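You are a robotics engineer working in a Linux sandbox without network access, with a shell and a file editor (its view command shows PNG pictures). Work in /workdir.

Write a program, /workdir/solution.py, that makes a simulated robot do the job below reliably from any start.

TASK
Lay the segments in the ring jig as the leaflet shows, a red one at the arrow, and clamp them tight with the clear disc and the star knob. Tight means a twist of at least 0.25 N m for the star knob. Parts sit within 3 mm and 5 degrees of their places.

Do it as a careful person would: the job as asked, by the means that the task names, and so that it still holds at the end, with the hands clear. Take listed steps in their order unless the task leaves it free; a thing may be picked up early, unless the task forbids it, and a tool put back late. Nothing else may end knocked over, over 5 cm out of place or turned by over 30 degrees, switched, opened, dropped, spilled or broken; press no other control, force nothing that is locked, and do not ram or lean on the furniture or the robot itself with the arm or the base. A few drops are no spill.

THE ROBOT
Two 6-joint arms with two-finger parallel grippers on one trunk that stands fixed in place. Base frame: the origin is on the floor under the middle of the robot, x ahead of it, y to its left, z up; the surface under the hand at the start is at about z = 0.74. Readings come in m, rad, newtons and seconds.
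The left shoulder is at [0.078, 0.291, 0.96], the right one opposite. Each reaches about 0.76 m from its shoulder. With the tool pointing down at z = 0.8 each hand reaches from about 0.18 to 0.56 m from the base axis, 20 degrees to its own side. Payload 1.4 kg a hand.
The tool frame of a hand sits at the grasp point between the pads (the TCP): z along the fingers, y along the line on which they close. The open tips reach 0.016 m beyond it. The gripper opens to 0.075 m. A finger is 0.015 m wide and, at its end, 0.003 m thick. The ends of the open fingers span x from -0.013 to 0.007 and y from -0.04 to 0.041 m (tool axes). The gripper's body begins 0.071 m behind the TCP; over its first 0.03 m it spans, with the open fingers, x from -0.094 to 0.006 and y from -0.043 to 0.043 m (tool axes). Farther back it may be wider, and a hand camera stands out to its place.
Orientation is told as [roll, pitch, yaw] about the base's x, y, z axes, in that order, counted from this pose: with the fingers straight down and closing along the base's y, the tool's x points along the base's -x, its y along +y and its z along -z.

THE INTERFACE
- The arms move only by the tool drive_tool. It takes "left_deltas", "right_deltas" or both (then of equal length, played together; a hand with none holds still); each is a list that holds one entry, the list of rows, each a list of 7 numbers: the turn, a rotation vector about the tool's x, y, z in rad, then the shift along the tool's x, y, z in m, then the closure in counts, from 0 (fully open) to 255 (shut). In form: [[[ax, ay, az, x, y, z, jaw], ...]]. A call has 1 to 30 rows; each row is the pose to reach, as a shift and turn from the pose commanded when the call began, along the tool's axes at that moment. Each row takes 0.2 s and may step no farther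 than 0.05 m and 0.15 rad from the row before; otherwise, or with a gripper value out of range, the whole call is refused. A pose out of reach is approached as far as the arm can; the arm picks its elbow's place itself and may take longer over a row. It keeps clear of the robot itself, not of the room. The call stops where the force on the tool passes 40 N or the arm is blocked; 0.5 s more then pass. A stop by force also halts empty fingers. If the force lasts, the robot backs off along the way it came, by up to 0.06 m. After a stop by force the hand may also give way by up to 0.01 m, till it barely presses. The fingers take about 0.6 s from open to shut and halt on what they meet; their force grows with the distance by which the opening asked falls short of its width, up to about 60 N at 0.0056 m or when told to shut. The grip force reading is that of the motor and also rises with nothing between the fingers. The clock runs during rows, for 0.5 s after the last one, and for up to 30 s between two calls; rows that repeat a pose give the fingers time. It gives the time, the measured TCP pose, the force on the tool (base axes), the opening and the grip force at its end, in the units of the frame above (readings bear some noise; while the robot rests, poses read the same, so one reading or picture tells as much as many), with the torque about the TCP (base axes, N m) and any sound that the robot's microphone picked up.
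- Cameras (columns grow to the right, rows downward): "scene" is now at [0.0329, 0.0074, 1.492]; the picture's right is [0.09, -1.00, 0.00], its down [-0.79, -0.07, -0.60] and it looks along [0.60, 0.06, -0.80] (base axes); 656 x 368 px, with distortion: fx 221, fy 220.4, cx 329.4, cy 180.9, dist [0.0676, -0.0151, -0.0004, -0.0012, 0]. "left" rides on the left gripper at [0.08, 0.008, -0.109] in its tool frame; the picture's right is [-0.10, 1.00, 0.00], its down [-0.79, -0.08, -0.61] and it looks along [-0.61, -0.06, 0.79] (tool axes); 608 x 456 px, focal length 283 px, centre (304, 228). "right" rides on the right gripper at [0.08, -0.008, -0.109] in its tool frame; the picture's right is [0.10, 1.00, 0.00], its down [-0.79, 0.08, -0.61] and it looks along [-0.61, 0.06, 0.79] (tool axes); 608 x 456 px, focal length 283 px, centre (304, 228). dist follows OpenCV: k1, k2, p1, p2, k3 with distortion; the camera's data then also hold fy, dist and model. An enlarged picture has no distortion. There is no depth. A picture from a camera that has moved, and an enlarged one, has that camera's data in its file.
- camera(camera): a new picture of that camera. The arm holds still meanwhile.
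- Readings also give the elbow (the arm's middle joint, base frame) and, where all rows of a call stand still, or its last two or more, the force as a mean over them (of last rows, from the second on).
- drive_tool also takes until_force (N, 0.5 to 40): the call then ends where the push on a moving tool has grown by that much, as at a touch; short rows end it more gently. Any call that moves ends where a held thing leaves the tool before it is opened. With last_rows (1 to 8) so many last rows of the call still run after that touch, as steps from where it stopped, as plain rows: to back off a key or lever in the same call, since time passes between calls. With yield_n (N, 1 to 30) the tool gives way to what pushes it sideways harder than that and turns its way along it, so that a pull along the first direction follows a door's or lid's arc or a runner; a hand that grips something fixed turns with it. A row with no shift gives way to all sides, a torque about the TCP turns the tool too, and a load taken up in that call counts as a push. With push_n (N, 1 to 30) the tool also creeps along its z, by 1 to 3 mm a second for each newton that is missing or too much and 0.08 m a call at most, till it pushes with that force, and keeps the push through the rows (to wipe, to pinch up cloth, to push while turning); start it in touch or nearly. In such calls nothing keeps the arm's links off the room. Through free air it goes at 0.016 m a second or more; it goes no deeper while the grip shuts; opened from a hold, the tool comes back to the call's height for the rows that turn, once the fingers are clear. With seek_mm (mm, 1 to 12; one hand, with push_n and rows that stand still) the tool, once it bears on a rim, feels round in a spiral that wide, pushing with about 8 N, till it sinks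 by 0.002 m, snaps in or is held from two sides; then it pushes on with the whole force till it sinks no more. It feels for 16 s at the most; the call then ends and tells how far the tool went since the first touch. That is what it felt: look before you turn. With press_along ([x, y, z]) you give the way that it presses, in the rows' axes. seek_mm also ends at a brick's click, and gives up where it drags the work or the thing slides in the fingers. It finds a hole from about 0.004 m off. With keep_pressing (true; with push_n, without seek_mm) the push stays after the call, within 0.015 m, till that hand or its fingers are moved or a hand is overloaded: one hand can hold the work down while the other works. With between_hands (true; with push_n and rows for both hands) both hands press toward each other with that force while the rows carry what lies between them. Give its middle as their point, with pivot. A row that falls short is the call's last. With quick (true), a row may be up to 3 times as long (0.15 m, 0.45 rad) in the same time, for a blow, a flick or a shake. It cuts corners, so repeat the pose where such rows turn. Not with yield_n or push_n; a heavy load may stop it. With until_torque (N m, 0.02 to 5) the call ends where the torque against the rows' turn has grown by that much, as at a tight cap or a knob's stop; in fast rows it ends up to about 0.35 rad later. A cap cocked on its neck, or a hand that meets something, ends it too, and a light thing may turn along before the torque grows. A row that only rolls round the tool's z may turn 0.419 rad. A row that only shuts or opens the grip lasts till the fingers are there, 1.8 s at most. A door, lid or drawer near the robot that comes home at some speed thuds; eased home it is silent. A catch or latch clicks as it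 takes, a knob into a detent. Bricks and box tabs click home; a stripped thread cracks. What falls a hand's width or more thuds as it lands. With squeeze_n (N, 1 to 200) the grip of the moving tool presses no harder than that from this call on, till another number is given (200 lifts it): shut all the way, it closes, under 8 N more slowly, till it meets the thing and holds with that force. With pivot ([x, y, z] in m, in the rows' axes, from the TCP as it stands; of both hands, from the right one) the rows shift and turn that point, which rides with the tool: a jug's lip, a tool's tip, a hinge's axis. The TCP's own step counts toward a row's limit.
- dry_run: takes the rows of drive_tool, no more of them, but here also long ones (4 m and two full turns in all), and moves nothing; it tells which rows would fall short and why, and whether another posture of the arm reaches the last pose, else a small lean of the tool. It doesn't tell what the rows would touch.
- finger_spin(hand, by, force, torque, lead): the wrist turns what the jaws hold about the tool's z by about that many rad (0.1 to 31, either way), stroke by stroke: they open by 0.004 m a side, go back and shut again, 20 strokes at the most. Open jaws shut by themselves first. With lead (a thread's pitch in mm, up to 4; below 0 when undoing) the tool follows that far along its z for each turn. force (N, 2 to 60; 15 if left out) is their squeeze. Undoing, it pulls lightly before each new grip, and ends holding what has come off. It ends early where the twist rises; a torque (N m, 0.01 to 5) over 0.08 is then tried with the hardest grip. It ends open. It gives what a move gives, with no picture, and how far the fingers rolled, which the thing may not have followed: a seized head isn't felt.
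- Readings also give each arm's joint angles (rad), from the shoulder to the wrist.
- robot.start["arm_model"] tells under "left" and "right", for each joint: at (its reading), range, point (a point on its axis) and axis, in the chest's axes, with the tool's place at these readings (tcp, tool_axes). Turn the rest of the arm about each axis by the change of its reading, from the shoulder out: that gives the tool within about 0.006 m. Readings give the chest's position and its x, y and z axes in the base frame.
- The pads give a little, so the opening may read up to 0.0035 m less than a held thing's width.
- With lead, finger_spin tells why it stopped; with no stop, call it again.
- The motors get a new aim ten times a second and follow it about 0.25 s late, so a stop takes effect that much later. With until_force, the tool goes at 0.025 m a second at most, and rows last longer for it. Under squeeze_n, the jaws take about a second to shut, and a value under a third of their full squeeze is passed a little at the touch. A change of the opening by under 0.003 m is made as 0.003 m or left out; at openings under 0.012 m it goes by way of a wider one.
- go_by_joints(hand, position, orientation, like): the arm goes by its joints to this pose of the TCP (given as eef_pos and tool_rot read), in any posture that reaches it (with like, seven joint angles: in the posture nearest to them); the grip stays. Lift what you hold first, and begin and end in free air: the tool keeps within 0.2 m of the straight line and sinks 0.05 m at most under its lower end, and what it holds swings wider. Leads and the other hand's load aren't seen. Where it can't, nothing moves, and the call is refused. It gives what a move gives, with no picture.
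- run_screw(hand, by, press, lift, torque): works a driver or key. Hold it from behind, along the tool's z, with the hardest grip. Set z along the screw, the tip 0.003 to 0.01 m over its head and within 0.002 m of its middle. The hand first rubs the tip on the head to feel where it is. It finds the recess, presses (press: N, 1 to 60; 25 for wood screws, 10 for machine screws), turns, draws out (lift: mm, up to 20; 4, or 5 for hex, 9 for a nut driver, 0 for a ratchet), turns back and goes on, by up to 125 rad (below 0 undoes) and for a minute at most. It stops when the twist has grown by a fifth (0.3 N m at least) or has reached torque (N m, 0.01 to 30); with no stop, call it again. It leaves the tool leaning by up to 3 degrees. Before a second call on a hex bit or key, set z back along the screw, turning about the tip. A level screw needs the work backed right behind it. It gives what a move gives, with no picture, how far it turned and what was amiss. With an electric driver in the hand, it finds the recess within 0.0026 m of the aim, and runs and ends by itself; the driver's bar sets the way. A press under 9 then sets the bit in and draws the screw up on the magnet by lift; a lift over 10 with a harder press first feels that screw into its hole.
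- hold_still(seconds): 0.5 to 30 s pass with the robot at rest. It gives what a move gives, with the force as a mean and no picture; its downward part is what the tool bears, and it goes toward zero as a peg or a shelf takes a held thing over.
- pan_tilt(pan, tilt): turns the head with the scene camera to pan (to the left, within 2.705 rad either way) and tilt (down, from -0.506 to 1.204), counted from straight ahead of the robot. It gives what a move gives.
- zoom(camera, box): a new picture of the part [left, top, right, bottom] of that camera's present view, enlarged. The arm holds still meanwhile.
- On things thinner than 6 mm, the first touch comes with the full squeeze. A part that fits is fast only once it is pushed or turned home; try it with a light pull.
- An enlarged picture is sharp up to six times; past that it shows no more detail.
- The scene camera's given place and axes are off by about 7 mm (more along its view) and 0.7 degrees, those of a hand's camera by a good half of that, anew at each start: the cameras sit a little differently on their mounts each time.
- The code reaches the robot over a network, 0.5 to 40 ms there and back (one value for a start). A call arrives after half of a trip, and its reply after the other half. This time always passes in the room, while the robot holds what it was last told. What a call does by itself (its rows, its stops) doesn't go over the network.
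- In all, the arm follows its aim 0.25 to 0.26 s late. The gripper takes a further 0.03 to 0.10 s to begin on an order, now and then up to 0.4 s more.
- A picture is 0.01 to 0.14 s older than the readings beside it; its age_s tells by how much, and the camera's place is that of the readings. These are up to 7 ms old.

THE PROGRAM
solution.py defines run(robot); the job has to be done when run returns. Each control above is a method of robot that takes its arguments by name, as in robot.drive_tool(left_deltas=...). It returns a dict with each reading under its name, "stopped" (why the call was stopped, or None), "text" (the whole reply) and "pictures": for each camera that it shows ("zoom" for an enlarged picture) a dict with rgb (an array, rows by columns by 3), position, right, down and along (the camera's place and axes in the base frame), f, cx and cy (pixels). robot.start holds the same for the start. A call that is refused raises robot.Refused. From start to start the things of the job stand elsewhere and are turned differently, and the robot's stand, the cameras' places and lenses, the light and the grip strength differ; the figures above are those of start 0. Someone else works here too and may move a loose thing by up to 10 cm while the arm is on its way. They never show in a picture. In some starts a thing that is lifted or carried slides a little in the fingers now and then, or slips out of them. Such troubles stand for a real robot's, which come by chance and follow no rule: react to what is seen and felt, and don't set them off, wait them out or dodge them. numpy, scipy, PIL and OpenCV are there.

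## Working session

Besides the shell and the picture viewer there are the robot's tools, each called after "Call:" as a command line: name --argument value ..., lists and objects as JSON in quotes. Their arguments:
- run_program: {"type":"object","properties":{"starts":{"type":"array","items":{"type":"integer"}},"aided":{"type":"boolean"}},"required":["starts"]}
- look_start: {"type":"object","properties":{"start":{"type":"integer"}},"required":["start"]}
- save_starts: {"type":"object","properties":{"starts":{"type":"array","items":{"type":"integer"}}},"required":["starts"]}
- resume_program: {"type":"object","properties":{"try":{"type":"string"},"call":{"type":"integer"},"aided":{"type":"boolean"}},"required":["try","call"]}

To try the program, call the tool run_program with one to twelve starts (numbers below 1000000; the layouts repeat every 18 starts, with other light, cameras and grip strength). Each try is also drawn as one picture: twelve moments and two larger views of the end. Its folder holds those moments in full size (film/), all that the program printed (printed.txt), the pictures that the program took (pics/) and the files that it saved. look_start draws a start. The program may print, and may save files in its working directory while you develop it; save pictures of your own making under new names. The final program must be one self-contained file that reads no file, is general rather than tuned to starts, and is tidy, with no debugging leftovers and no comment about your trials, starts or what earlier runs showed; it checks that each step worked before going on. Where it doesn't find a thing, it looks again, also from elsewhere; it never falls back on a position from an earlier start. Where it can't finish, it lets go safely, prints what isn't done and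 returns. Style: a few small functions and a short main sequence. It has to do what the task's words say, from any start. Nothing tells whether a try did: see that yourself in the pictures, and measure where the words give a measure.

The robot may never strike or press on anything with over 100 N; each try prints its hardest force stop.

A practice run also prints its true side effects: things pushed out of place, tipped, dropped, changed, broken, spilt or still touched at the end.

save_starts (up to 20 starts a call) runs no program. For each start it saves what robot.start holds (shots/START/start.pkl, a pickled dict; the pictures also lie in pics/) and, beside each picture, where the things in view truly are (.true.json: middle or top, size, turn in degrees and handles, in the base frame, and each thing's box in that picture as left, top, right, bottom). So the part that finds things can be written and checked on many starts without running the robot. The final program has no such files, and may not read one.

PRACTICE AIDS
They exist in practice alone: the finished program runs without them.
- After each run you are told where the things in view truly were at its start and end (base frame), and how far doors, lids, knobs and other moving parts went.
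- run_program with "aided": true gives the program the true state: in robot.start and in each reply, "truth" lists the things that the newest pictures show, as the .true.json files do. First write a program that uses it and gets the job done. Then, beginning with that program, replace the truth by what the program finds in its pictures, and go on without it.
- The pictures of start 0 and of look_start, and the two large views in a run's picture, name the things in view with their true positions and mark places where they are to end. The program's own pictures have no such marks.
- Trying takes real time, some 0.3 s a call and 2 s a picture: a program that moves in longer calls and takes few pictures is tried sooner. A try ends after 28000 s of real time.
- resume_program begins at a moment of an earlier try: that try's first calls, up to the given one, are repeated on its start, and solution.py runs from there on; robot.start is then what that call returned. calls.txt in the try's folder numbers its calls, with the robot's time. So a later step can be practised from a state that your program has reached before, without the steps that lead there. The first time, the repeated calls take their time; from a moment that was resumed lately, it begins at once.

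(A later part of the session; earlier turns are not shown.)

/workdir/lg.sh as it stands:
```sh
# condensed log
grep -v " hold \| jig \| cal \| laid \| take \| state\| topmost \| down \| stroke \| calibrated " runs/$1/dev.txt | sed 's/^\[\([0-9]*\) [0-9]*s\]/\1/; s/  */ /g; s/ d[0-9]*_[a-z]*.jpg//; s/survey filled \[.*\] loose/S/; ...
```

Call:
run_program --starts '[21,28,32,29]' --aided true

```text
start 21: the program ran to its end; ended at 1328 s after 979 calls; force stops 0; side effects: none; picture: runs/026_start21/film.png
truly, at the start (base frame, m): ring jig middle [0.48, -0.19, 0.775], turned -90.0 degrees; red wood segment middle [0.474, 0.027, 0.768], turned -9.0 degrees; pale wood segment middle [0.424, 0.235, 0.754], turned 164.0 degrees; dark wood segment middle [0.58, 0.144, 0.768], turned -161.0 degrees; pale wood segment middle [0.424, -0.026, 0.768], turned -83.0 degrees; red wood segment middle [0.424, 0.102, 0.768], turned -93.0 degrees; pale wood segment middle [0.543, 0.061, 0.768], turned 175.0 degrees; dark wood segment middle [0.479, 0.221, 0.754], turned -170.0 degrees; pale wood segment middle [0.49, -0.026, 0.768], turned -90.0 degrees; red wood segment middle [0.556, -0.026, 0.768], turned -83.0 degrees; pale wood segment middle [0.49, 0.102, 0.768], turned -93.0 degrees; dark wood segment middle [0.424, 0.038, 0.768], turned -96.0 degrees; pale wood segment middle [0.58, 0.238, 0.755], turned -16.0 degrees; press disc middle [0.477, -0.547, 0.769], turned -165.0 degrees; star knob middle [0.424, -0.393, 0.769], turned -56.0 degrees; segment board middle [0.49, 0.07, 0.749], turned -90.0 degrees
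truly, at the end (base frame, m): ring jig middle [0.48, -0.19, 0.775], turned -90.0 degrees; red wood segment middle [0.512, -0.136, 0.766], turned -30.0 degrees; pale wood segment middle [0.535, -0.222, 0.766], turned 60.0 degrees; dark wood segment middle [0.448, -0.136, 0.766], turned 30.0 degrees; pale wood segment middle [0.425, -0.222, 0.766], turned 120.0 degrees; red wood segment middle [0.512, -0.245, 0.766], turned -150.0 degrees; pale wood segment middle [0.479, -0.127, 0.766], turned 0.0 degrees; dark wood segment middle [0.543, -0.191, 0.766], turned -90.0 degrees; pale wood segment middle [0.48, -0.254, 0.766], turned 180.0 degrees; red wood segment middle [0.417, -0.191, 0.766], turned 90.0 degrees; pale wood segment middle [0.425, -0.159, 0.766], turned 60.0 degrees; dark wood segment middle [0.448, -0.245, 0.766], turned 150.0 degrees; pale wood segment middle [0.535, -0.158, 0.766], turned 120.0 degrees; press disc middle [0.48, -0.19, 0.787], turned 55.0 degrees; star knob middle [0.48, -0.19, 0.809], turned 117.0 degrees
Done: the ring is laid and clamped.

start 28: the program ran to its end; ended at 1259 s after 935 calls; force stops 0; side effects: none; picture: runs/026_start28/film.png
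truly, at the start (base frame, m): ring jig middle [0.48, -0.09, 0.775], turned -90.0 degrees; red wood segment middle [0.49, 0.138, 0.768], turned -96.0 degrees; pale wood segment middle [0.424, 0.266, 0.768], turned -86.0 degrees; dark wood segment middle [0.556, 0.202, 0.768], turned -90.0 degrees; pale wood segment middle [0.424, 0.074, 0.768], turned -83.0 degrees; red wood segment middle [0.424, 0.202, 0.768], turned -93.0 degrees; pale wood segment middle [0.556, 0.138, 0.768], turned -96.0 degrees; dark wood segment middle [0.489, 0.284, 0.768], turned 143.0 degrees; pale wood segment middle [0.5, 0.079, 0.768], turned 155.0 degrees; red wood segment middle [0.615, 0.037, 0.755], turned -124.0 degrees; pale wood segment middle [0.49, 0.202, 0.768], turned -93.0 degrees; dark wood segment middle [0.352, 0.147, 0.755], turned 56.0 degrees; pale wood segment middle [0.581, 0.293, 0.768], turned 28.0 degrees; press disc middle [0.447, -0.42, 0.769], turned -135.0 degrees; star knob middle [0.447, -0.263, 0.769], turned -90.0 degrees; segment board middle [0.49, 0.17, 0.749], turned -90.0 degrees
truly, at the end (base frame, m): ring jig middle [0.48, -0.09, 0.775], turned -90.0 degrees; red wood segment middle [0.512, -0.035, 0.766], turned -30.0 degrees; pale wood segment middle [0.425, -0.059, 0.766], turned 60.0 degrees; dark wood segment middle [0.448, -0.145, 0.766], turned 150.0 degrees; pale wood segment middle [0.481, -0.154, 0.766], turned 180.0 degrees; red wood segment middle [0.417, -0.09, 0.766], turned 90.0 degrees; pale wood segment middle [0.535, -0.059, 0.766], turned -60.0 degrees; dark wood segment middle [0.449, -0.036, 0.766], turned 30.0 degrees; pale wood segment middle [0.425, -0.122, 0.766], turned 120.0 degrees; red wood segment middle [0.512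, -0.145, 0.766], turned 30.0 degrees; pale wood segment middle [0.535, -0.121, 0.766], turned -120.0 degrees; dark wood segment middle [0.543, -0.09, 0.766], turned 90.0 degrees; pale wood segment middle [0.48, -0.027, 0.766], turned 0.0 degrees; press disc middle [0.481, -0.09, 0.787], turned 95.0 degrees; star knob middle [0.48, -0.09, 0.809], turned -100.0 degrees; segment board middle [0.49, 0.17, 0.749], turned -90.0 degrees
Trying again: the part is not where it was
Done: the ring is laid and clamped.

start 32: the program ran to its end; ended at 1210 s after 932 calls; force stops 0; side effects: none; picture: runs/026_start32/film.png
truly, at the start (base frame, m): ring jig middle [0.48, -0.24, 0.775], turned -90.0 degrees; red wood segment middle [0.483, -0.014, 0.768], turned -98.0 degrees; pale wood segment middle [0.422, 0.116, 0.768], turned -88.0 degrees; dark wood segment middle [0.551, 0.047, 0.768], turned -92.0 degrees; pale wood segment middle [0.359, -0.105, 0.754], turned -80.0 degrees; red wood segment middle [0.365, 0.081, 0.754], turned -104.0 degrees; pale wood segment middle [0.624, -0.038, 0.758], turned -107.0 degrees; dark wood segment middle [0.512, 0.122, 0.768], turned 72.0 degrees; pale wood segment middle [0.463, -0.079, 0.768], turned 76.0 degrees; red wood segment middle [0.546, -0.081, 0.768], turned -85.0 degrees; pale wood segment middle [0.486, 0.05, 0.768], turned -95.0 degrees; dark wood segment middle [0.437, 0.003, 0.768], turned 96.0 degrees; pale wood segment middle [0.578, 0.163, 0.755], turned -107.0 degrees; press disc middle [0.495, -0.544, 0.769], turned -89.0 degrees; star knob middle [0.415, -0.387, 0.769], turned 61.0 degrees; segment board middle [0.484, 0.018, 0.749], turned -92.0 degrees
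truly, at the end (base frame, m): ring jig middle [0.48, -0.24, 0.775], turned -90.0 degrees; red wood segment middle [0.512, -0.295, 0.766], turned -150.0 degrees; pale wood segment middle [0.48, -0.304, 0.766], turned -180.0 degrees; dark wood segment middle [0.448, -0.295, 0.766], turned 150.0 degrees; pale wood segment middle [0.479, -0.177, 0.766], turned 0.0 degrees; red wood segment middle [0.511, -0.185, 0.766], turned -30.0 degrees; pale wood segment middle [0.534, -0.271, 0.766], turned 60.0 degrees; dark wood segment middle [0.543, -0.24, 0.766], turned -90.0 degrees; pale wood segment middle [0.425, -0.209, 0.766], turned 60.0 degrees; red wood segment middle [0.416, -0.241, 0.766], turned 90.0 degrees; pale wood segment middle [0.425, -0.272, 0.766], turned 120.0 degrees; dark wood segment middle [0.448, -0.186, 0.766], turned 31.0 degrees; pale wood segment middle [0.534, -0.208, 0.766], turned -60.0 degrees; press disc middle [0.48, -0.241, 0.787], turned -59.0 degrees; star knob middle [0.48, -0.24, 0.809], turned 52.0 degrees
Done: the ring is laid and clamped.

start 29: the program ran to its end; ended at 1353 s after 1005 calls; force stops 0; side effects: none; picture: runs/026_start29/film.png
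truly, at the start (base frame, m): ring jig middle [0.48, -0.04, 0.775], turned -90.0 degrees; red wood segment middle [0.498, 0.195, 0.768], turned -98.0 degrees; pale wood segment middle [0.423, 0.341, 0.768], turned -165.0 degrees; dark wood segment middle [0.566, 0.256, 0.768], turned -92.0 degrees; pale wood segment middle [0.363, 0.103, 0.75], turned 7.0 degrees; red wood segment middle [0.434, 0.262, 0.768], turned -95.0 degrees; pale wood segment middle [0.583, 0.196, 0.768], turned -86.0 degrees; dark wood segment middle [0.505, 0.386, 0.755], turned 5.0 degrees; pale wood segment middle [0.495, 0.131, 0.768], turned -92.0 degrees; red wood segment middle [0.547, 0.103, 0.768], turned -14.0 degrees; pale wood segment middle [0.514, 0.251, 0.768], turned 167.0 degrees; dark wood segment middle [0.432, 0.198, 0.768], turned -98.0 degrees; pale wood segment middle [0.569, 0.32, 0.768], turned -88.0 degrees; press disc middle [0.498, -0.336, 0.769], turned -85.0 degrees; star knob middle [0.421, -0.189, 0.769], turned -112.0 degrees; segment board middle [0.499, 0.227, 0.749], turned -92.0 degrees
truly, at the end (base frame, m): ring jig middle [0.48, -0.04, 0.775], turned -90.0 degrees; red wood segment middle [0.512, 0.015, 0.766], turned -30.0 degrees; pale wood segment middle [0.48, -0.103, 0.766], turned -180.0 degrees; dark wood segment middle [0.449, -0.095, 0.766], turned 150.0 degrees; pale wood segment middle [0.425, -0.009, 0.766], turned 60.0 degrees; red wood segment middle [0.417, -0.04, 0.766], turned 90.0 degrees; pale wood segment middle [0.535, -0.071, 0.766], turned -120.0 degrees; dark wood segment middle [0.543, -0.04, 0.766], turned 90.0 degrees; pale wood segment middle [0.535, -0.009, 0.766], turned -60.0 degrees; red wood segment middle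 [0.511, -0.095, 0.766], turned -150.0 degrees; pale wood segment middle [0.425, -0.072, 0.766], turned 120.0 degrees; dark wood segment middle [0.448, 0.015, 0.766], turned 30.0 degrees; pale wood segment middle [0.48, 0.023, 0.766], turned 0.0 degrees; press disc middle [0.481, -0.04, 0.787], turned -35.0 degrees; star knob middle [0.48, -0.04, 0.809], turned -110.0 degrees; segment board middle [0.499, 0.227, 0.749], turned -92.0 degrees
Trying again: the left arm stopped: stopped in row 5 (left hand): the held thing left the tool; the commanded pose is now the measured one
Trying again: the fingers did not close on the part
Done: the ring is laid and clamped.
```

```bash
cd /workdir; for s in 21 28; do echo == $s; sh lg.sh 026_start$s 70; done
```

```text
== 21

89 S KDrrrdddpppppp | move r red at [0.487 0.021 0.768] c1.6 w30/48 tilt0 | grip r 0.0289| place r 2 0.45 | above r [ 0.5 0.7 12. ] | seen r [-0.2 0.6 -0.4] | 
118 S KDrrdddpppppp | move r red at [0.437 0.096 0.768] c1.7 w30/48 tilt0 | grip r 0.0291| place r 1 0.62 | above r [-0. -0.6 13.8] | seen r [-0.4 -0.2 0.1] | 
146 S KDrdddpppppp | move r red at [ 0.569 -0.033 0.768] c4.4 w38/56 tilt0 | grip r 0.0360| place r 0 100.00 | 
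168 S KDdddppppppr | move r red at [ 0.336 -0.003 0.75 ] c0.8 w30/48 tilt0 | grip r 0.0289| place r 0 0.01 | above r [-0. 0.3 11.8] | seen r [-0.9 0.5 -0.5] | 
195 S KDdddpppppp | move r dark at [0.437 0.032 0.768] c0.9 w30/48 tilt0 | grip r 0.0291| place r 0 0.69 | above r [ 0.4 1.7 11.8] | seen r [-0.3 -0.4 -0.1] | 
225 S KDddpppppp | move l dark at [0.593 0.138 0.768] c3.0 w30/48 tilt0 | grip l 0.0291| place l 0 100.00 | 
246 S KDdppppppd | move r dark at [0.338 0.003 0.75 ] c0.9 w30/48 tilt0 | grip r 0.0291| place r 2 0.62 | above r [ 0.5 0.3 11.9] | seen r [1.9 0.9 6.1] | above r [ 0.3 0.5 13. ] | seen r [-0.6 -0.3 -0.1] | 
287 S KDdpppppp | move l dark at [0.491 0.215 0.754] c5.7 w30/42 tilt0 | grip l 0.0292| place l 0 100.00 | 
309 S KDppppppd | move r dark at [0.34 0.003 0.75 ] c0.9 w30/48 tilt0 | grip r 0.0291| place r 1 0.09 | above r [-0.2 -1.7 13.7] | seen r [ 0.8 -0.1 -0.5] | 
339 S KDpppppp | move r pale at [ 0.437 -0.033 0.768] c0.8 w30/48 tilt0 | grip r 0.0289| place r 0 0.75 | above r [ 0. 1.2 23.6] | seen r [-0.4 0.5 9.9] | seen r [-1. 0.5 -0.7] | 
369 S KDppppp | move r pale at [ 0.503 -0.033 0.768] c1.3 w30/48 tilt0 | grip r 0.0289| place r 1 0.17 | above r [-0. -0. 24.3] | seen r [0.3 0.4 9.7] | seen r [-0.5 -0.1 -1.2] | 
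401 S KDpppp | move l pale at [0.503 0.096 0.768] c2.4 w30/48 tilt0 | grip l 0.0291| place l 0 100.00 | 
422 S KDpppp | move r pale at [ 0.339 -0.001 0.75 ] c0.8 w30/48 tilt0 | grip r 0.0291| place r 5 0.35 | above r [ 0.3 -0.5 25.5] | seen r [ 0. 0.1 10.7] | seen r [-0.1 0.4 -0.6] | 
455 S KDppp | move l pale at [0.556 0.055 0.768] c2.8 w30/48 tilt0 | grip l 0.0292| place l 0 100.00 | 
479 S KDppp | move r pale at [0.336 0.002 0.75 ] c0.9 w30/48 tilt0 | grip r 0.0292| place r 4 0.74 | above r [ 0.5 0.7 25.6] | seen r [ 1.2 1.3 11.2] | seen r [1.8 1. 5.7] | above r [ 0.3 0.6 26.5] | seen r [2.3 1.8 9.9] | seen r [-0.1 0.2 -0.5] | 
524 S KDpp | move l pale at [0.436 0.229 0.754] c4.6 w30/48 tilt0 | grip l 0.0292| place l 0 100.00 | 
545 S KDpp | move r pale at [0.34 0.003 0.75 ] c0.9 w30/48 tilt0 | grip r 0.0292| place r 2 0.28 | above r [-0.4 -0. 24.8] | seen r [-1. 0.1 13.1] | seen r [-3.6 -1. 6.1] | above r [ 0.3 1.3 26.4] | seen r [-0.5 0.4 12.9] | seen r [-0.2 -0.1 -0.1] | 
591 S KDp | move l pale at [0.593 0.232 0.755] c5.9 w20/38 tilt0 | grip l 0.0192| place l 0 100.00 | 
612 S KDp | move r pale at [0.339 0.009 0.75 ] c0.9 w30/48 tilt0 | grip r 0.0292| place r 3 0.08 | above r [-0.9 -1. 26.2] | seen r [ 0.8 0.1 11.4] | seen r [ 0. -0. -0.6] | 
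647 S KD | move r disc at [ 0.49 -0.554 0.769] c0.1 w40/58 tilt0 | grip r 0.0382| place r 4 0.04 | above r [-0.3 0.2 37. ] | seen r [ 0.3 0.2 26.6] | seen r [-0.2 0. -0.7] | 
680 S K | move r knob at [ 0.437 -0.4 0.77 ] c0.1 w40/58 tilt0 | grip r 0.0408| place r 10 0.07 | above r [ 0.1 -0.2 11.3] | seen r [-0.2 0.4 -0.3] | 
707 S | 972 tight r 222 [0.08, 0.11, 0.17, 0.12, 0.17, 0.22, 0.46, 0.64] 0.06 | 
979 S | 
== 28

91 S DKrrrdddpppppp | move l red at [0.428 0.211 0.768] c1.8 w30/48 tilt0 | grip l 0.0291| place l 0 0.81 | above l [ 0.2 -0.7 11.6] | seen l [-0.4 0.3 0. ] | 
120 S DKrrdddpppppp | move l red at [0.494 0.147 0.768] c1.9 w30/48 tilt0 | grip l 0.0288| place l 2 0.66 | above l [ 0.3 -0.5 13.2] | seen l [-0.1 0.5 -0.4] | 
149 S DKrdddpppppp | move l red at [0.618 0.046 0.755] c9.2 w20/32 tilt24 | grip l 0.0192| place l 0 100.00 | 
170 S DKdddppppppr | move r red at [0.329 0.012 0.75 ] c0.8 w30/48 tilt0 | 174 TROUBLE the part is not where it was | 
180 S DKdddppppppr | move r red at [0.239 0.037 0.75 ] c5.0 w30/48 tilt0 | grip r 0.0291| place r 0 100.00 | 
203 S DKdddppppppr | move r red at [ 0.324 -0.002 0.75 ] c1.0 w30/48 tilt0 | grip r 0.0288| place r 1 0.40 | above r [-0.2 -1.4 12.4] | seen r [-0.3 -0.4 -0.1] | 
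232 S DKdddpppppp | move l dark at [0.493 0.293 0.768] c1.1 w30/48 tilt0 | grip l 0.0291| place l 2 0.29 | above l [ 0.5 -0. 13.3] | seen l [ 0.2 0.6 -1. ] | 
260 S DKddpppppp | move l dark at [0.56 0.211 0.768] c2.6 w30/48 tilt0 | grip l 0.0291| place l 2 100.00 | 
281 S DKdppppppd | move r dark at [0.32 0. 0.75] c0.8 w30/48 tilt0 | grip r 0.0291| place r 0 0.04 | above r [ 2.3 -0.9 13.5] | seen r [ 1.2 -0.5 0.8] | 
310 S DKdpppppp | move l dark at [0.356 0.156 0.755] c6.4 w20/38 tilt0 | grip l 0.0192| place l 0 100.00 | 
331 S DKppppppd | move r dark at [0.331 0.011 0.75 ] c1.4 w30/48 tilt0 | grip r 0.0291| place r 1 0.44 | above r [-0.5 -0.8 13.5] | seen r [-0.1 0. -1.3] | 
365 S DKpppppp | move l pale at [0.428 0.275 0.768] c1.0 w30/48 tilt0 | grip l 0.0288| place l 5 0.23 | above l [-1.2 -1.2 25.1] | seen l [ 0.3 0.3 11.8] | seen l [0.2 0.6 0.2] | 
399 S DKppppp | move r pale at [0.428 0.083 0.768] c1.3 w30/48 tilt0 | grip r 0.0288| place r 1 0.14 | above r [-0.5 0.4 26.3] | seen r [-0.7 0.6 11. ] | seen r [-1.5 -0.1 -0.9] | 
431 S DKpppp | move l pale at [0.585 0.302 0.768] c1.6 w30/48 tilt0 | grip l 0.0288| place l 4 0.43 | above l [-2. -0.9 24.8] | seen l [ 2. -0.6 7.4] | seen l [-1.1 0.7 0.5] | 
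467 S DKppp | move l pale at [0.504 0.088 0.768] c1.7 w30/48 tilt0 | grip l 0.0288| place l 0 0.54 | above l [-0.9 0.1 25.5] | seen l [ 2.1 -1.8 7.3] | seen l [-0.4 0.1 4.2] | above l [ 1.4 1. 26. ] | seen l [-0.6 0.6 11.7] | seen l [-0.4 -0.2 0.1] | 
510 S DKpp | move l pale at [0.494 0.211 0.768] c2.6 w30/48 tilt0 | grip l 0.0291| place l 0 100.00 | 
531 S DKpp | move r pale at [ 0.322 -0.002 0.75 ] c1.0 w30/48 tilt0 | grip r 0.0291| place r 2 0.35 | above r [-0.5 -0.5 25.6] | seen r [ 0.2 0.1 11.9] | seen r [ 0.1 -0.4 2.8] | 
562 S DKp | move l pale at [0.56 0.147 0.768] c3.6 w30/48 tilt0 | grip l 0.0291| place l 3 2.49 | above l [-1.4 -1.2 26. ] | seen l [ 1.7 -0.8 9.8] | seen l [0.3 0.7 2.5] | 
597 S DK | move r disc at [ 0.45 -0.412 0.769] c0.1 w40/58 tilt0 | grip r 0.0390| place r 5 0.07 | above r [ 0.9 0.5 38.9] | seen r [ 0.5 0.4 26. ] | seen r [ 0.2 -0.4 0.8] | 
631 S K | move r knob at [ 0.451 -0.255 0.77 ] c0.1 w40/58 tilt0 | grip r 0.0408| place r 25 0.11 | above r [ 0.1 1.3 11.9] | seen r [0.8 0.1 1.2] | 
661 S | 928 tight r 222 [0.08, 0.12, 0.13, 0.2, 0.25, 0.32, 0.47, 0.71] 0.05 | 
935 S | 
```

View /workdir/runs/026_start29/film.png

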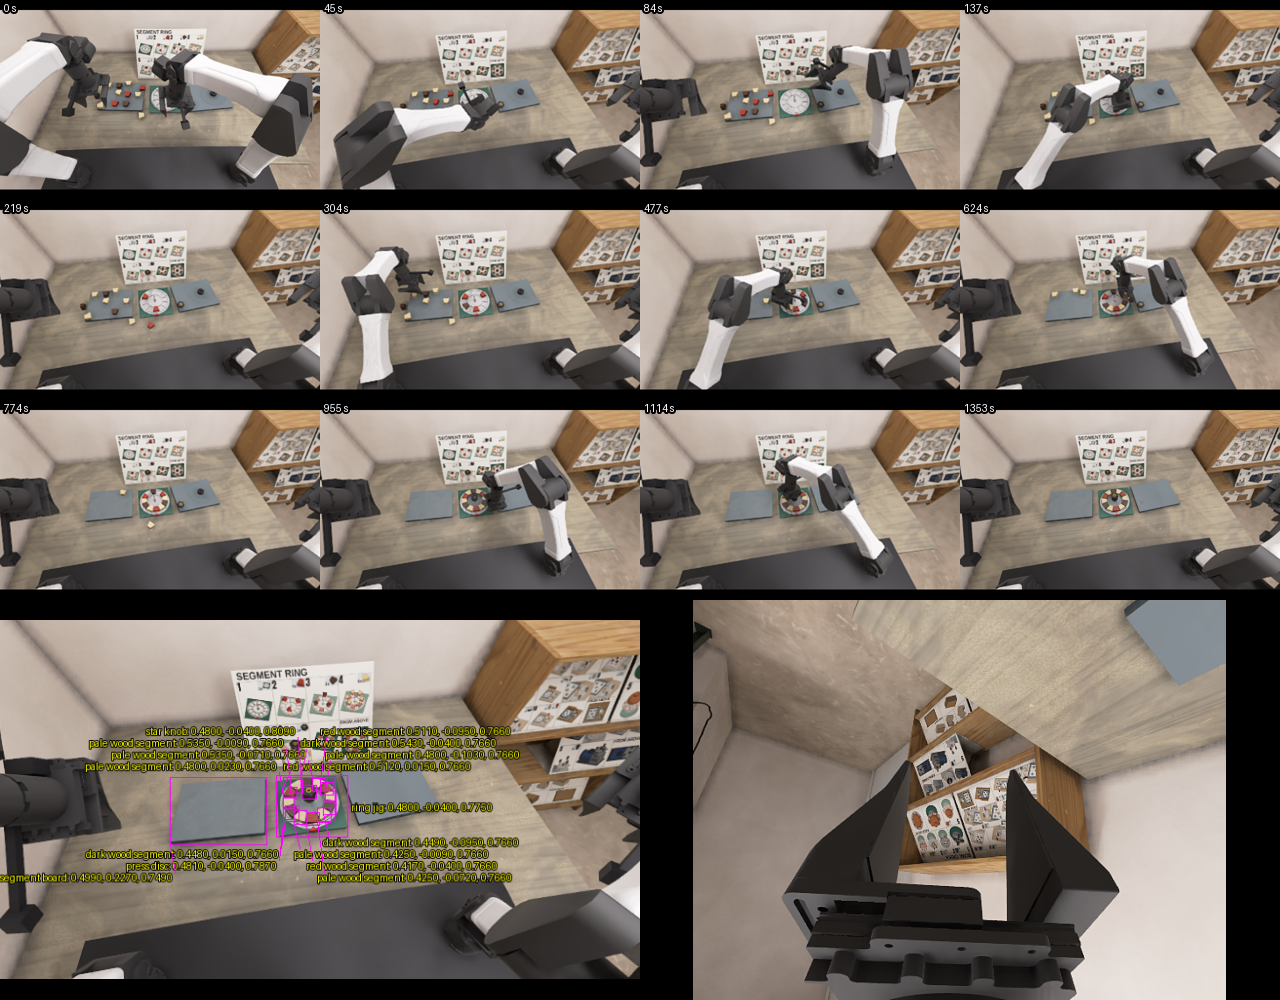

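```bash
cd /workdir; for s in 32 29; do echo == $s; sh lg.sh 026_start$s 70; done; grep -h REPLY runs/026_*/dev.txt | cut -c1-200 | head -20
```

```text
== 32

93 S KDrrrdddpppppp | move r red at [ 0.556 -0.069 0.768] c1.1 w30/48 tilt0 | grip r 0.0288| place r 0 0.03 | above r [-0.2 1.7 11.9] | seen r [-0.3 0.5 -0.7] | 
123 S KDrrdddpppppp | move r red at [ 0.492 -0.003 0.768] c1.2 w30/48 tilt0 | grip r 0.0288| place r 1 0.16 | above r [ 1.3 -0.8 12.2] | seen r [-0.4 -0.3 -0.8] | 
155 S KDrdddpppppp | move l red at [0.374 0.092 0.754] c4.7 w30/48 tilt0 | grip l 0.0290| place l 0 100.00 | 
176 S KDdddppppppr | move r red at [0.344 0.009 0.75 ] c0.9 w30/48 tilt0 | grip r 0.0288| place r 2 0.78 | above r [-0.3 -0.4 13.3] | seen r [-1.9 -0.5 6.6] | above r [-1.2 -0. 15.3] | seen r [0. 0.4 0.6] | 
215 S KDdddpppppp | move r dark at [0.446 0.015 0.768] c0.8 w30/48 tilt0 | grip r 0.0288| place r 2 0.40 | above r [-0.3 -1.6 12.4] | seen r [-1.1 -0.3 -0.4] | 
246 S KDddpppppp | move l dark at [0.521 0.133 0.768] c2.4 w30/48 tilt0 | grip l 0.0292| place l 2 100.00 | 
267 S KDdppppppd | move r dark at [ 0.338 -0.001 0.75 ] c0.8 w30/48 tilt0 | grip r 0.0290| place r 1 0.05 | above r [ 0.5 -1.4 11.8] | seen r [ 0.3 -0.1 2.6] | 
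297 S KDdpppppp | move l dark at [0.56 0.059 0.768] c2.8 w30/48 tilt0 | grip l 0.0292| place l 1 100.00 | 
318 S KDppppppd | move r dark at [0.339 0. 0.75 ] c0.8 w30/48 tilt0 | grip r 0.0288| place r 0 0.26 | above r [ 0.7 -1.2 11.5] | seen r [-0.3 -0.6 -0.2] | 
348 S KDpppppp | move r pale at [ 0.473 -0.067 0.768] c0.8 w30/48 tilt0 | grip r 0.0288| place r 5 0.03 | above r [ 0.9 -0.8 23.8] | seen r [ 0.2 0.6 11.1] | seen r [-0.8 0.3 -0.6] | 
379 S KDppppp | move r pale at [0.43 0.127 0.768] c1.8 w30/48 tilt0 | grip r 0.0288| place r 1 0.38 | above r [-0.3 -1. 25.3] | seen r [ 0.5 -0.4 10.7] | seen r [-0.3 -0.1 -0.2] | 
409 S KDpppp | move r pale at [0.494 0.061 0.768] c1.9 w30/48 tilt0 | grip r 0.0288| place r 0 0.39 | above r [ 0.1 2.1 23.8] | seen r [-0.1 -1. 10.6] | seen r [-0.7 0.3 -0.5] | 
440 S KDppp | move r pale at [ 0.369 -0.094 0.754] c4.6 w30/48 tilt0 | grip r 0.0290| place r 0 100.00 | 
461 S KDppp | move r pale at [ 0.345 -0.005 0.75 ] c0.8 w30/48 tilt0 | grip r 0.0288| place r 4 0.52 | above r [ 0.5 -0.3 25.5] | seen r [-0.3 -0.3 12.3] | seen r [-0.3 0.4 0.3] | 
493 S KDpp | move l pale at [0.586 0.175 0.755] c5.5 w38/56 tilt0 | grip l 0.0360| place l 0 100.00 | 
515 S KDpp | move r pale at [ 0.335 -0.001 0.75 ] c0.9 w30/48 tilt0 | grip r 0.0288| place r 3 0.09 | above r [ 0.4 1.2 23.6] | seen r [ 0.2 -0.4 10.7] | seen r [-0. 0.4 2.3] | 
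548 S KDp | move l pale at [ 0.633 -0.026 0.758] c9.0 w30/37 tilt0 | grip l 0.0288| place l 0 100.00 | 
569 S KDp | move r pale at [ 0.336 -0.001 0.75 ] c0.9 w30/48 tilt0 | grip r 0.0288| place r 2 0.05 | above r [ 0.5 -0. 24.5] | seen r [ 0.6 -0. 10.9] | seen r [ 0.5 -0.9 -0.6] | 
600 S KD | move r disc at [ 0.509 -0.533 0.769] c0.1 w40/58 tilt0 | grip r 0.0382| place r 21 0.03 | above r [ 0.2 0.1 39.8] | seen r [-0.5 -0.4 25.6] | seen r [ 0. -0. 1.] | 
633 S K | move r knob at [ 0.427 -0.376 0.77 ] c0.1 w40/58 tilt0 | grip r 0.0408| place r 22 0.04 | above r [-0.3 2.4 10.3] | seen r [-0.2 -0.4 -0.1] | 
661 S | 925 tight r 222 [0.08, 0.1, 0.13, 0.16, 0.22, 0.33, 0.44, 0.61] 0.06 | 
932 S | 
== 29

94 S KDrrrdddpppppp | move l red at [0.431 0.261 0.768] c0.9 w30/48 tilt0 | grip l 0.0290| place l 0 0.19 | above l [-0.2 -1.9 11.2] | seen l [-0.2 0.3 1.4] | 
125 S KDrrdddpppppp | move l red at [0.494 0.194 0.768] c1.6 w30/48 tilt0 | grip l 0.0289| place l 2 0.47 | above l [ 0.6 -2.1 11.9] | seen l [-0.1 0.3 -0.1] | 
156 S KDrdddpppppp | move l red at [0.543 0.101 0.768] c2.9 w30/48 tilt0 | grip l 0.0292| place l 0 100.00 | 
177 S KDdddppppppr | move r red at [0.322 0.002 0.75 ] c1.0 w30/48 tilt0 | grip r 0.0290| place r 1 0.31 | above r [ 1.4 -0.3 10.1] | seen r [-0.2 -0.5 -0.4] | 
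207 S KDdddpppppp | move l dark at [0.428 0.197 0.768] c0.8 w30/48 tilt0 | grip l 0.0289| place l 2 0.13 | above l [ 0.3 -0.7 11.6] | seen l [-0.5 -0.1 -1.1] | 
234 S KDddpppppp | move l dark at [0.563 0.254 0.768] c2.8 w30/48 tilt0 | grip l 0.0292| place l 2 100.00 | 
255 S KDdppppppd | move r dark at [ 0.32 -0. 0.75] c0.9 w30/48 tilt0 | grip r 0.0290| place r 0 0.35 | above r [-0.2 0.8 12.1] | seen r [-1.1 0.5 -0.9] | 
285 S KDdpppppp | move l dark at [0.502 0.384 0.755] c7.1 w20/38 tilt0 | grip l 0.0192| place l 0 100.00 | 
306 S KDppppppd | move r dark at [0.324 0.01 0.75 ] c2.1 w30/48 tilt0 | grip r 0.0290| place r 1 0.99 | above r [ 0.1 -0.4 14.5] | seen r [ 0.2 -0.8 0.2] | 
336 S KDpppppp | move l pale at [0.359 0.102 0.75 ] c0.8 w30/48 tilt0 | grip l 0.0290| place l 5 0.23 | above l [-0. -0.6 26.1] | seen l [-1.1 0.6 12.9] | seen l [-0.2 0.4 0.3] | 
369 S KDppppp | move l pale at [0.491 0.129 0.768] c1.2 w30/48 tilt0 | grip l 0.0290| 377 REPLY drive_tool stopped in row 5 (left hand): the held thing left| 377 TROUBLE the left arm stopped: stopped in row 5 (left hand): the he| 
383 S KDppppp | move l pale at [0.488 0.138 0.768] c1.2 w30/48 tilt0 | grip l 0.0000| 392 TROUBLE the fingers did not close on the part | 
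398 S KDppppp | move l pale at [0.511 0.25 0.768] c1.3 w30/48 tilt0 | grip l 0.0290| place l 0 0.77 | above l [-0.7 2.2 25.5] | seen l [ 0.2 -0.3 11.3] | seen l [-0. -0.3 -0.2] | 
432 S KDpppp | move l pale at [0.42 0.34 0.768] c2.4 w30/48 tilt0 | grip l 0.0292| place l 0 100.00 | 
454 S KDpppp | move r pale at [0.322 0.001 0.75 ] c0.9 w30/48 tilt0 | grip r 0.0289| place r 1 0.21 | above r [ 0.5 -0.8 26.1] | seen r [ 1. -0.7 11.2] | seen r [ 0.1 -0.9 -0.4] | 
485 S KDppp | move l pale at [0.566 0.318 0.768] c2.7 w30/48 tilt0 | grip l 0.0292| place l 0 100.00 | 
506 S KDppp | move l pale at [0.319 0. 0.75 ] c1.1 w30/48 tilt0 | grip l 0.0289| place l 4 0.88 | above l [ 0.8 -0.8 23.7] | seen l [ 2.5 -1.1 6.9] | seen l [ 2.6 -1.1 6.5] | above l [ 0.6 -0.1 23.7] | seen l [-0.7 1. 10.8] | seen l [-0.5 0.5 -0.9] | 
554 S KDpp | move l pale at [0.58 0.195 0.768] c4.1 w30/48 tilt0 | grip l 0.0292| place l 0 100.00 | 
578 S KDpp | move r pale at [0.322 0.001 0.75 ] c1.4 w30/48 tilt0 | grip r 0.0290| place r 2 1.06 | above r [ 0.8 -0.6 21.7] | seen r [ 0.4 -0.1 10.4] | seen r [-0.1 -0.5 -0.6] | 
612 S KDp | move l pale at [0.557 0.149 0.768] c5.5 w38/56 tilt0 | grip l 0.0361| place l 0 100.00 | 
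635 S KDp | move l pale at [0.319 0.001 0.75 ] c2.3 w30/48 tilt0 | grip l 0.0288| place l 3 0.72 | above l [-0.2 -0.2 24.8] | seen l [ 0.1 1.4 12.5] | seen l [ 0.2 0.6 -0.1] | 
666 S KD | move r disc at [ 0.492 -0.338 0.769] c0.2 w40/58 tilt0 | grip r 0.0390| place r 23 0.26 | above r [ 0.6 0.3 38.6] | seen r [ 0.1 -0.5 25.6] | seen r [-0.1 -0.7 -0.9] | 
698 S K | move r knob at [ 0.417 -0.191 0.77 ] c0.4 w40/58 tilt0 | grip r 0.0408| place r 23 0.35 | above r [-1.4 0.4 11.8] | seen r [ 0.4 -0. -0. ] | 
730 S | 998 tight r 221 [0.08, 0.06, 0.1, 0.19, 0.22, 0.22, 0.34, 0.62] 0.06 | 
1005 S | 
[377 499s] REPLY drive_tool stopped in row 5 (left hand): the held thing left the tool; the commanded pose is now the measured one []
```

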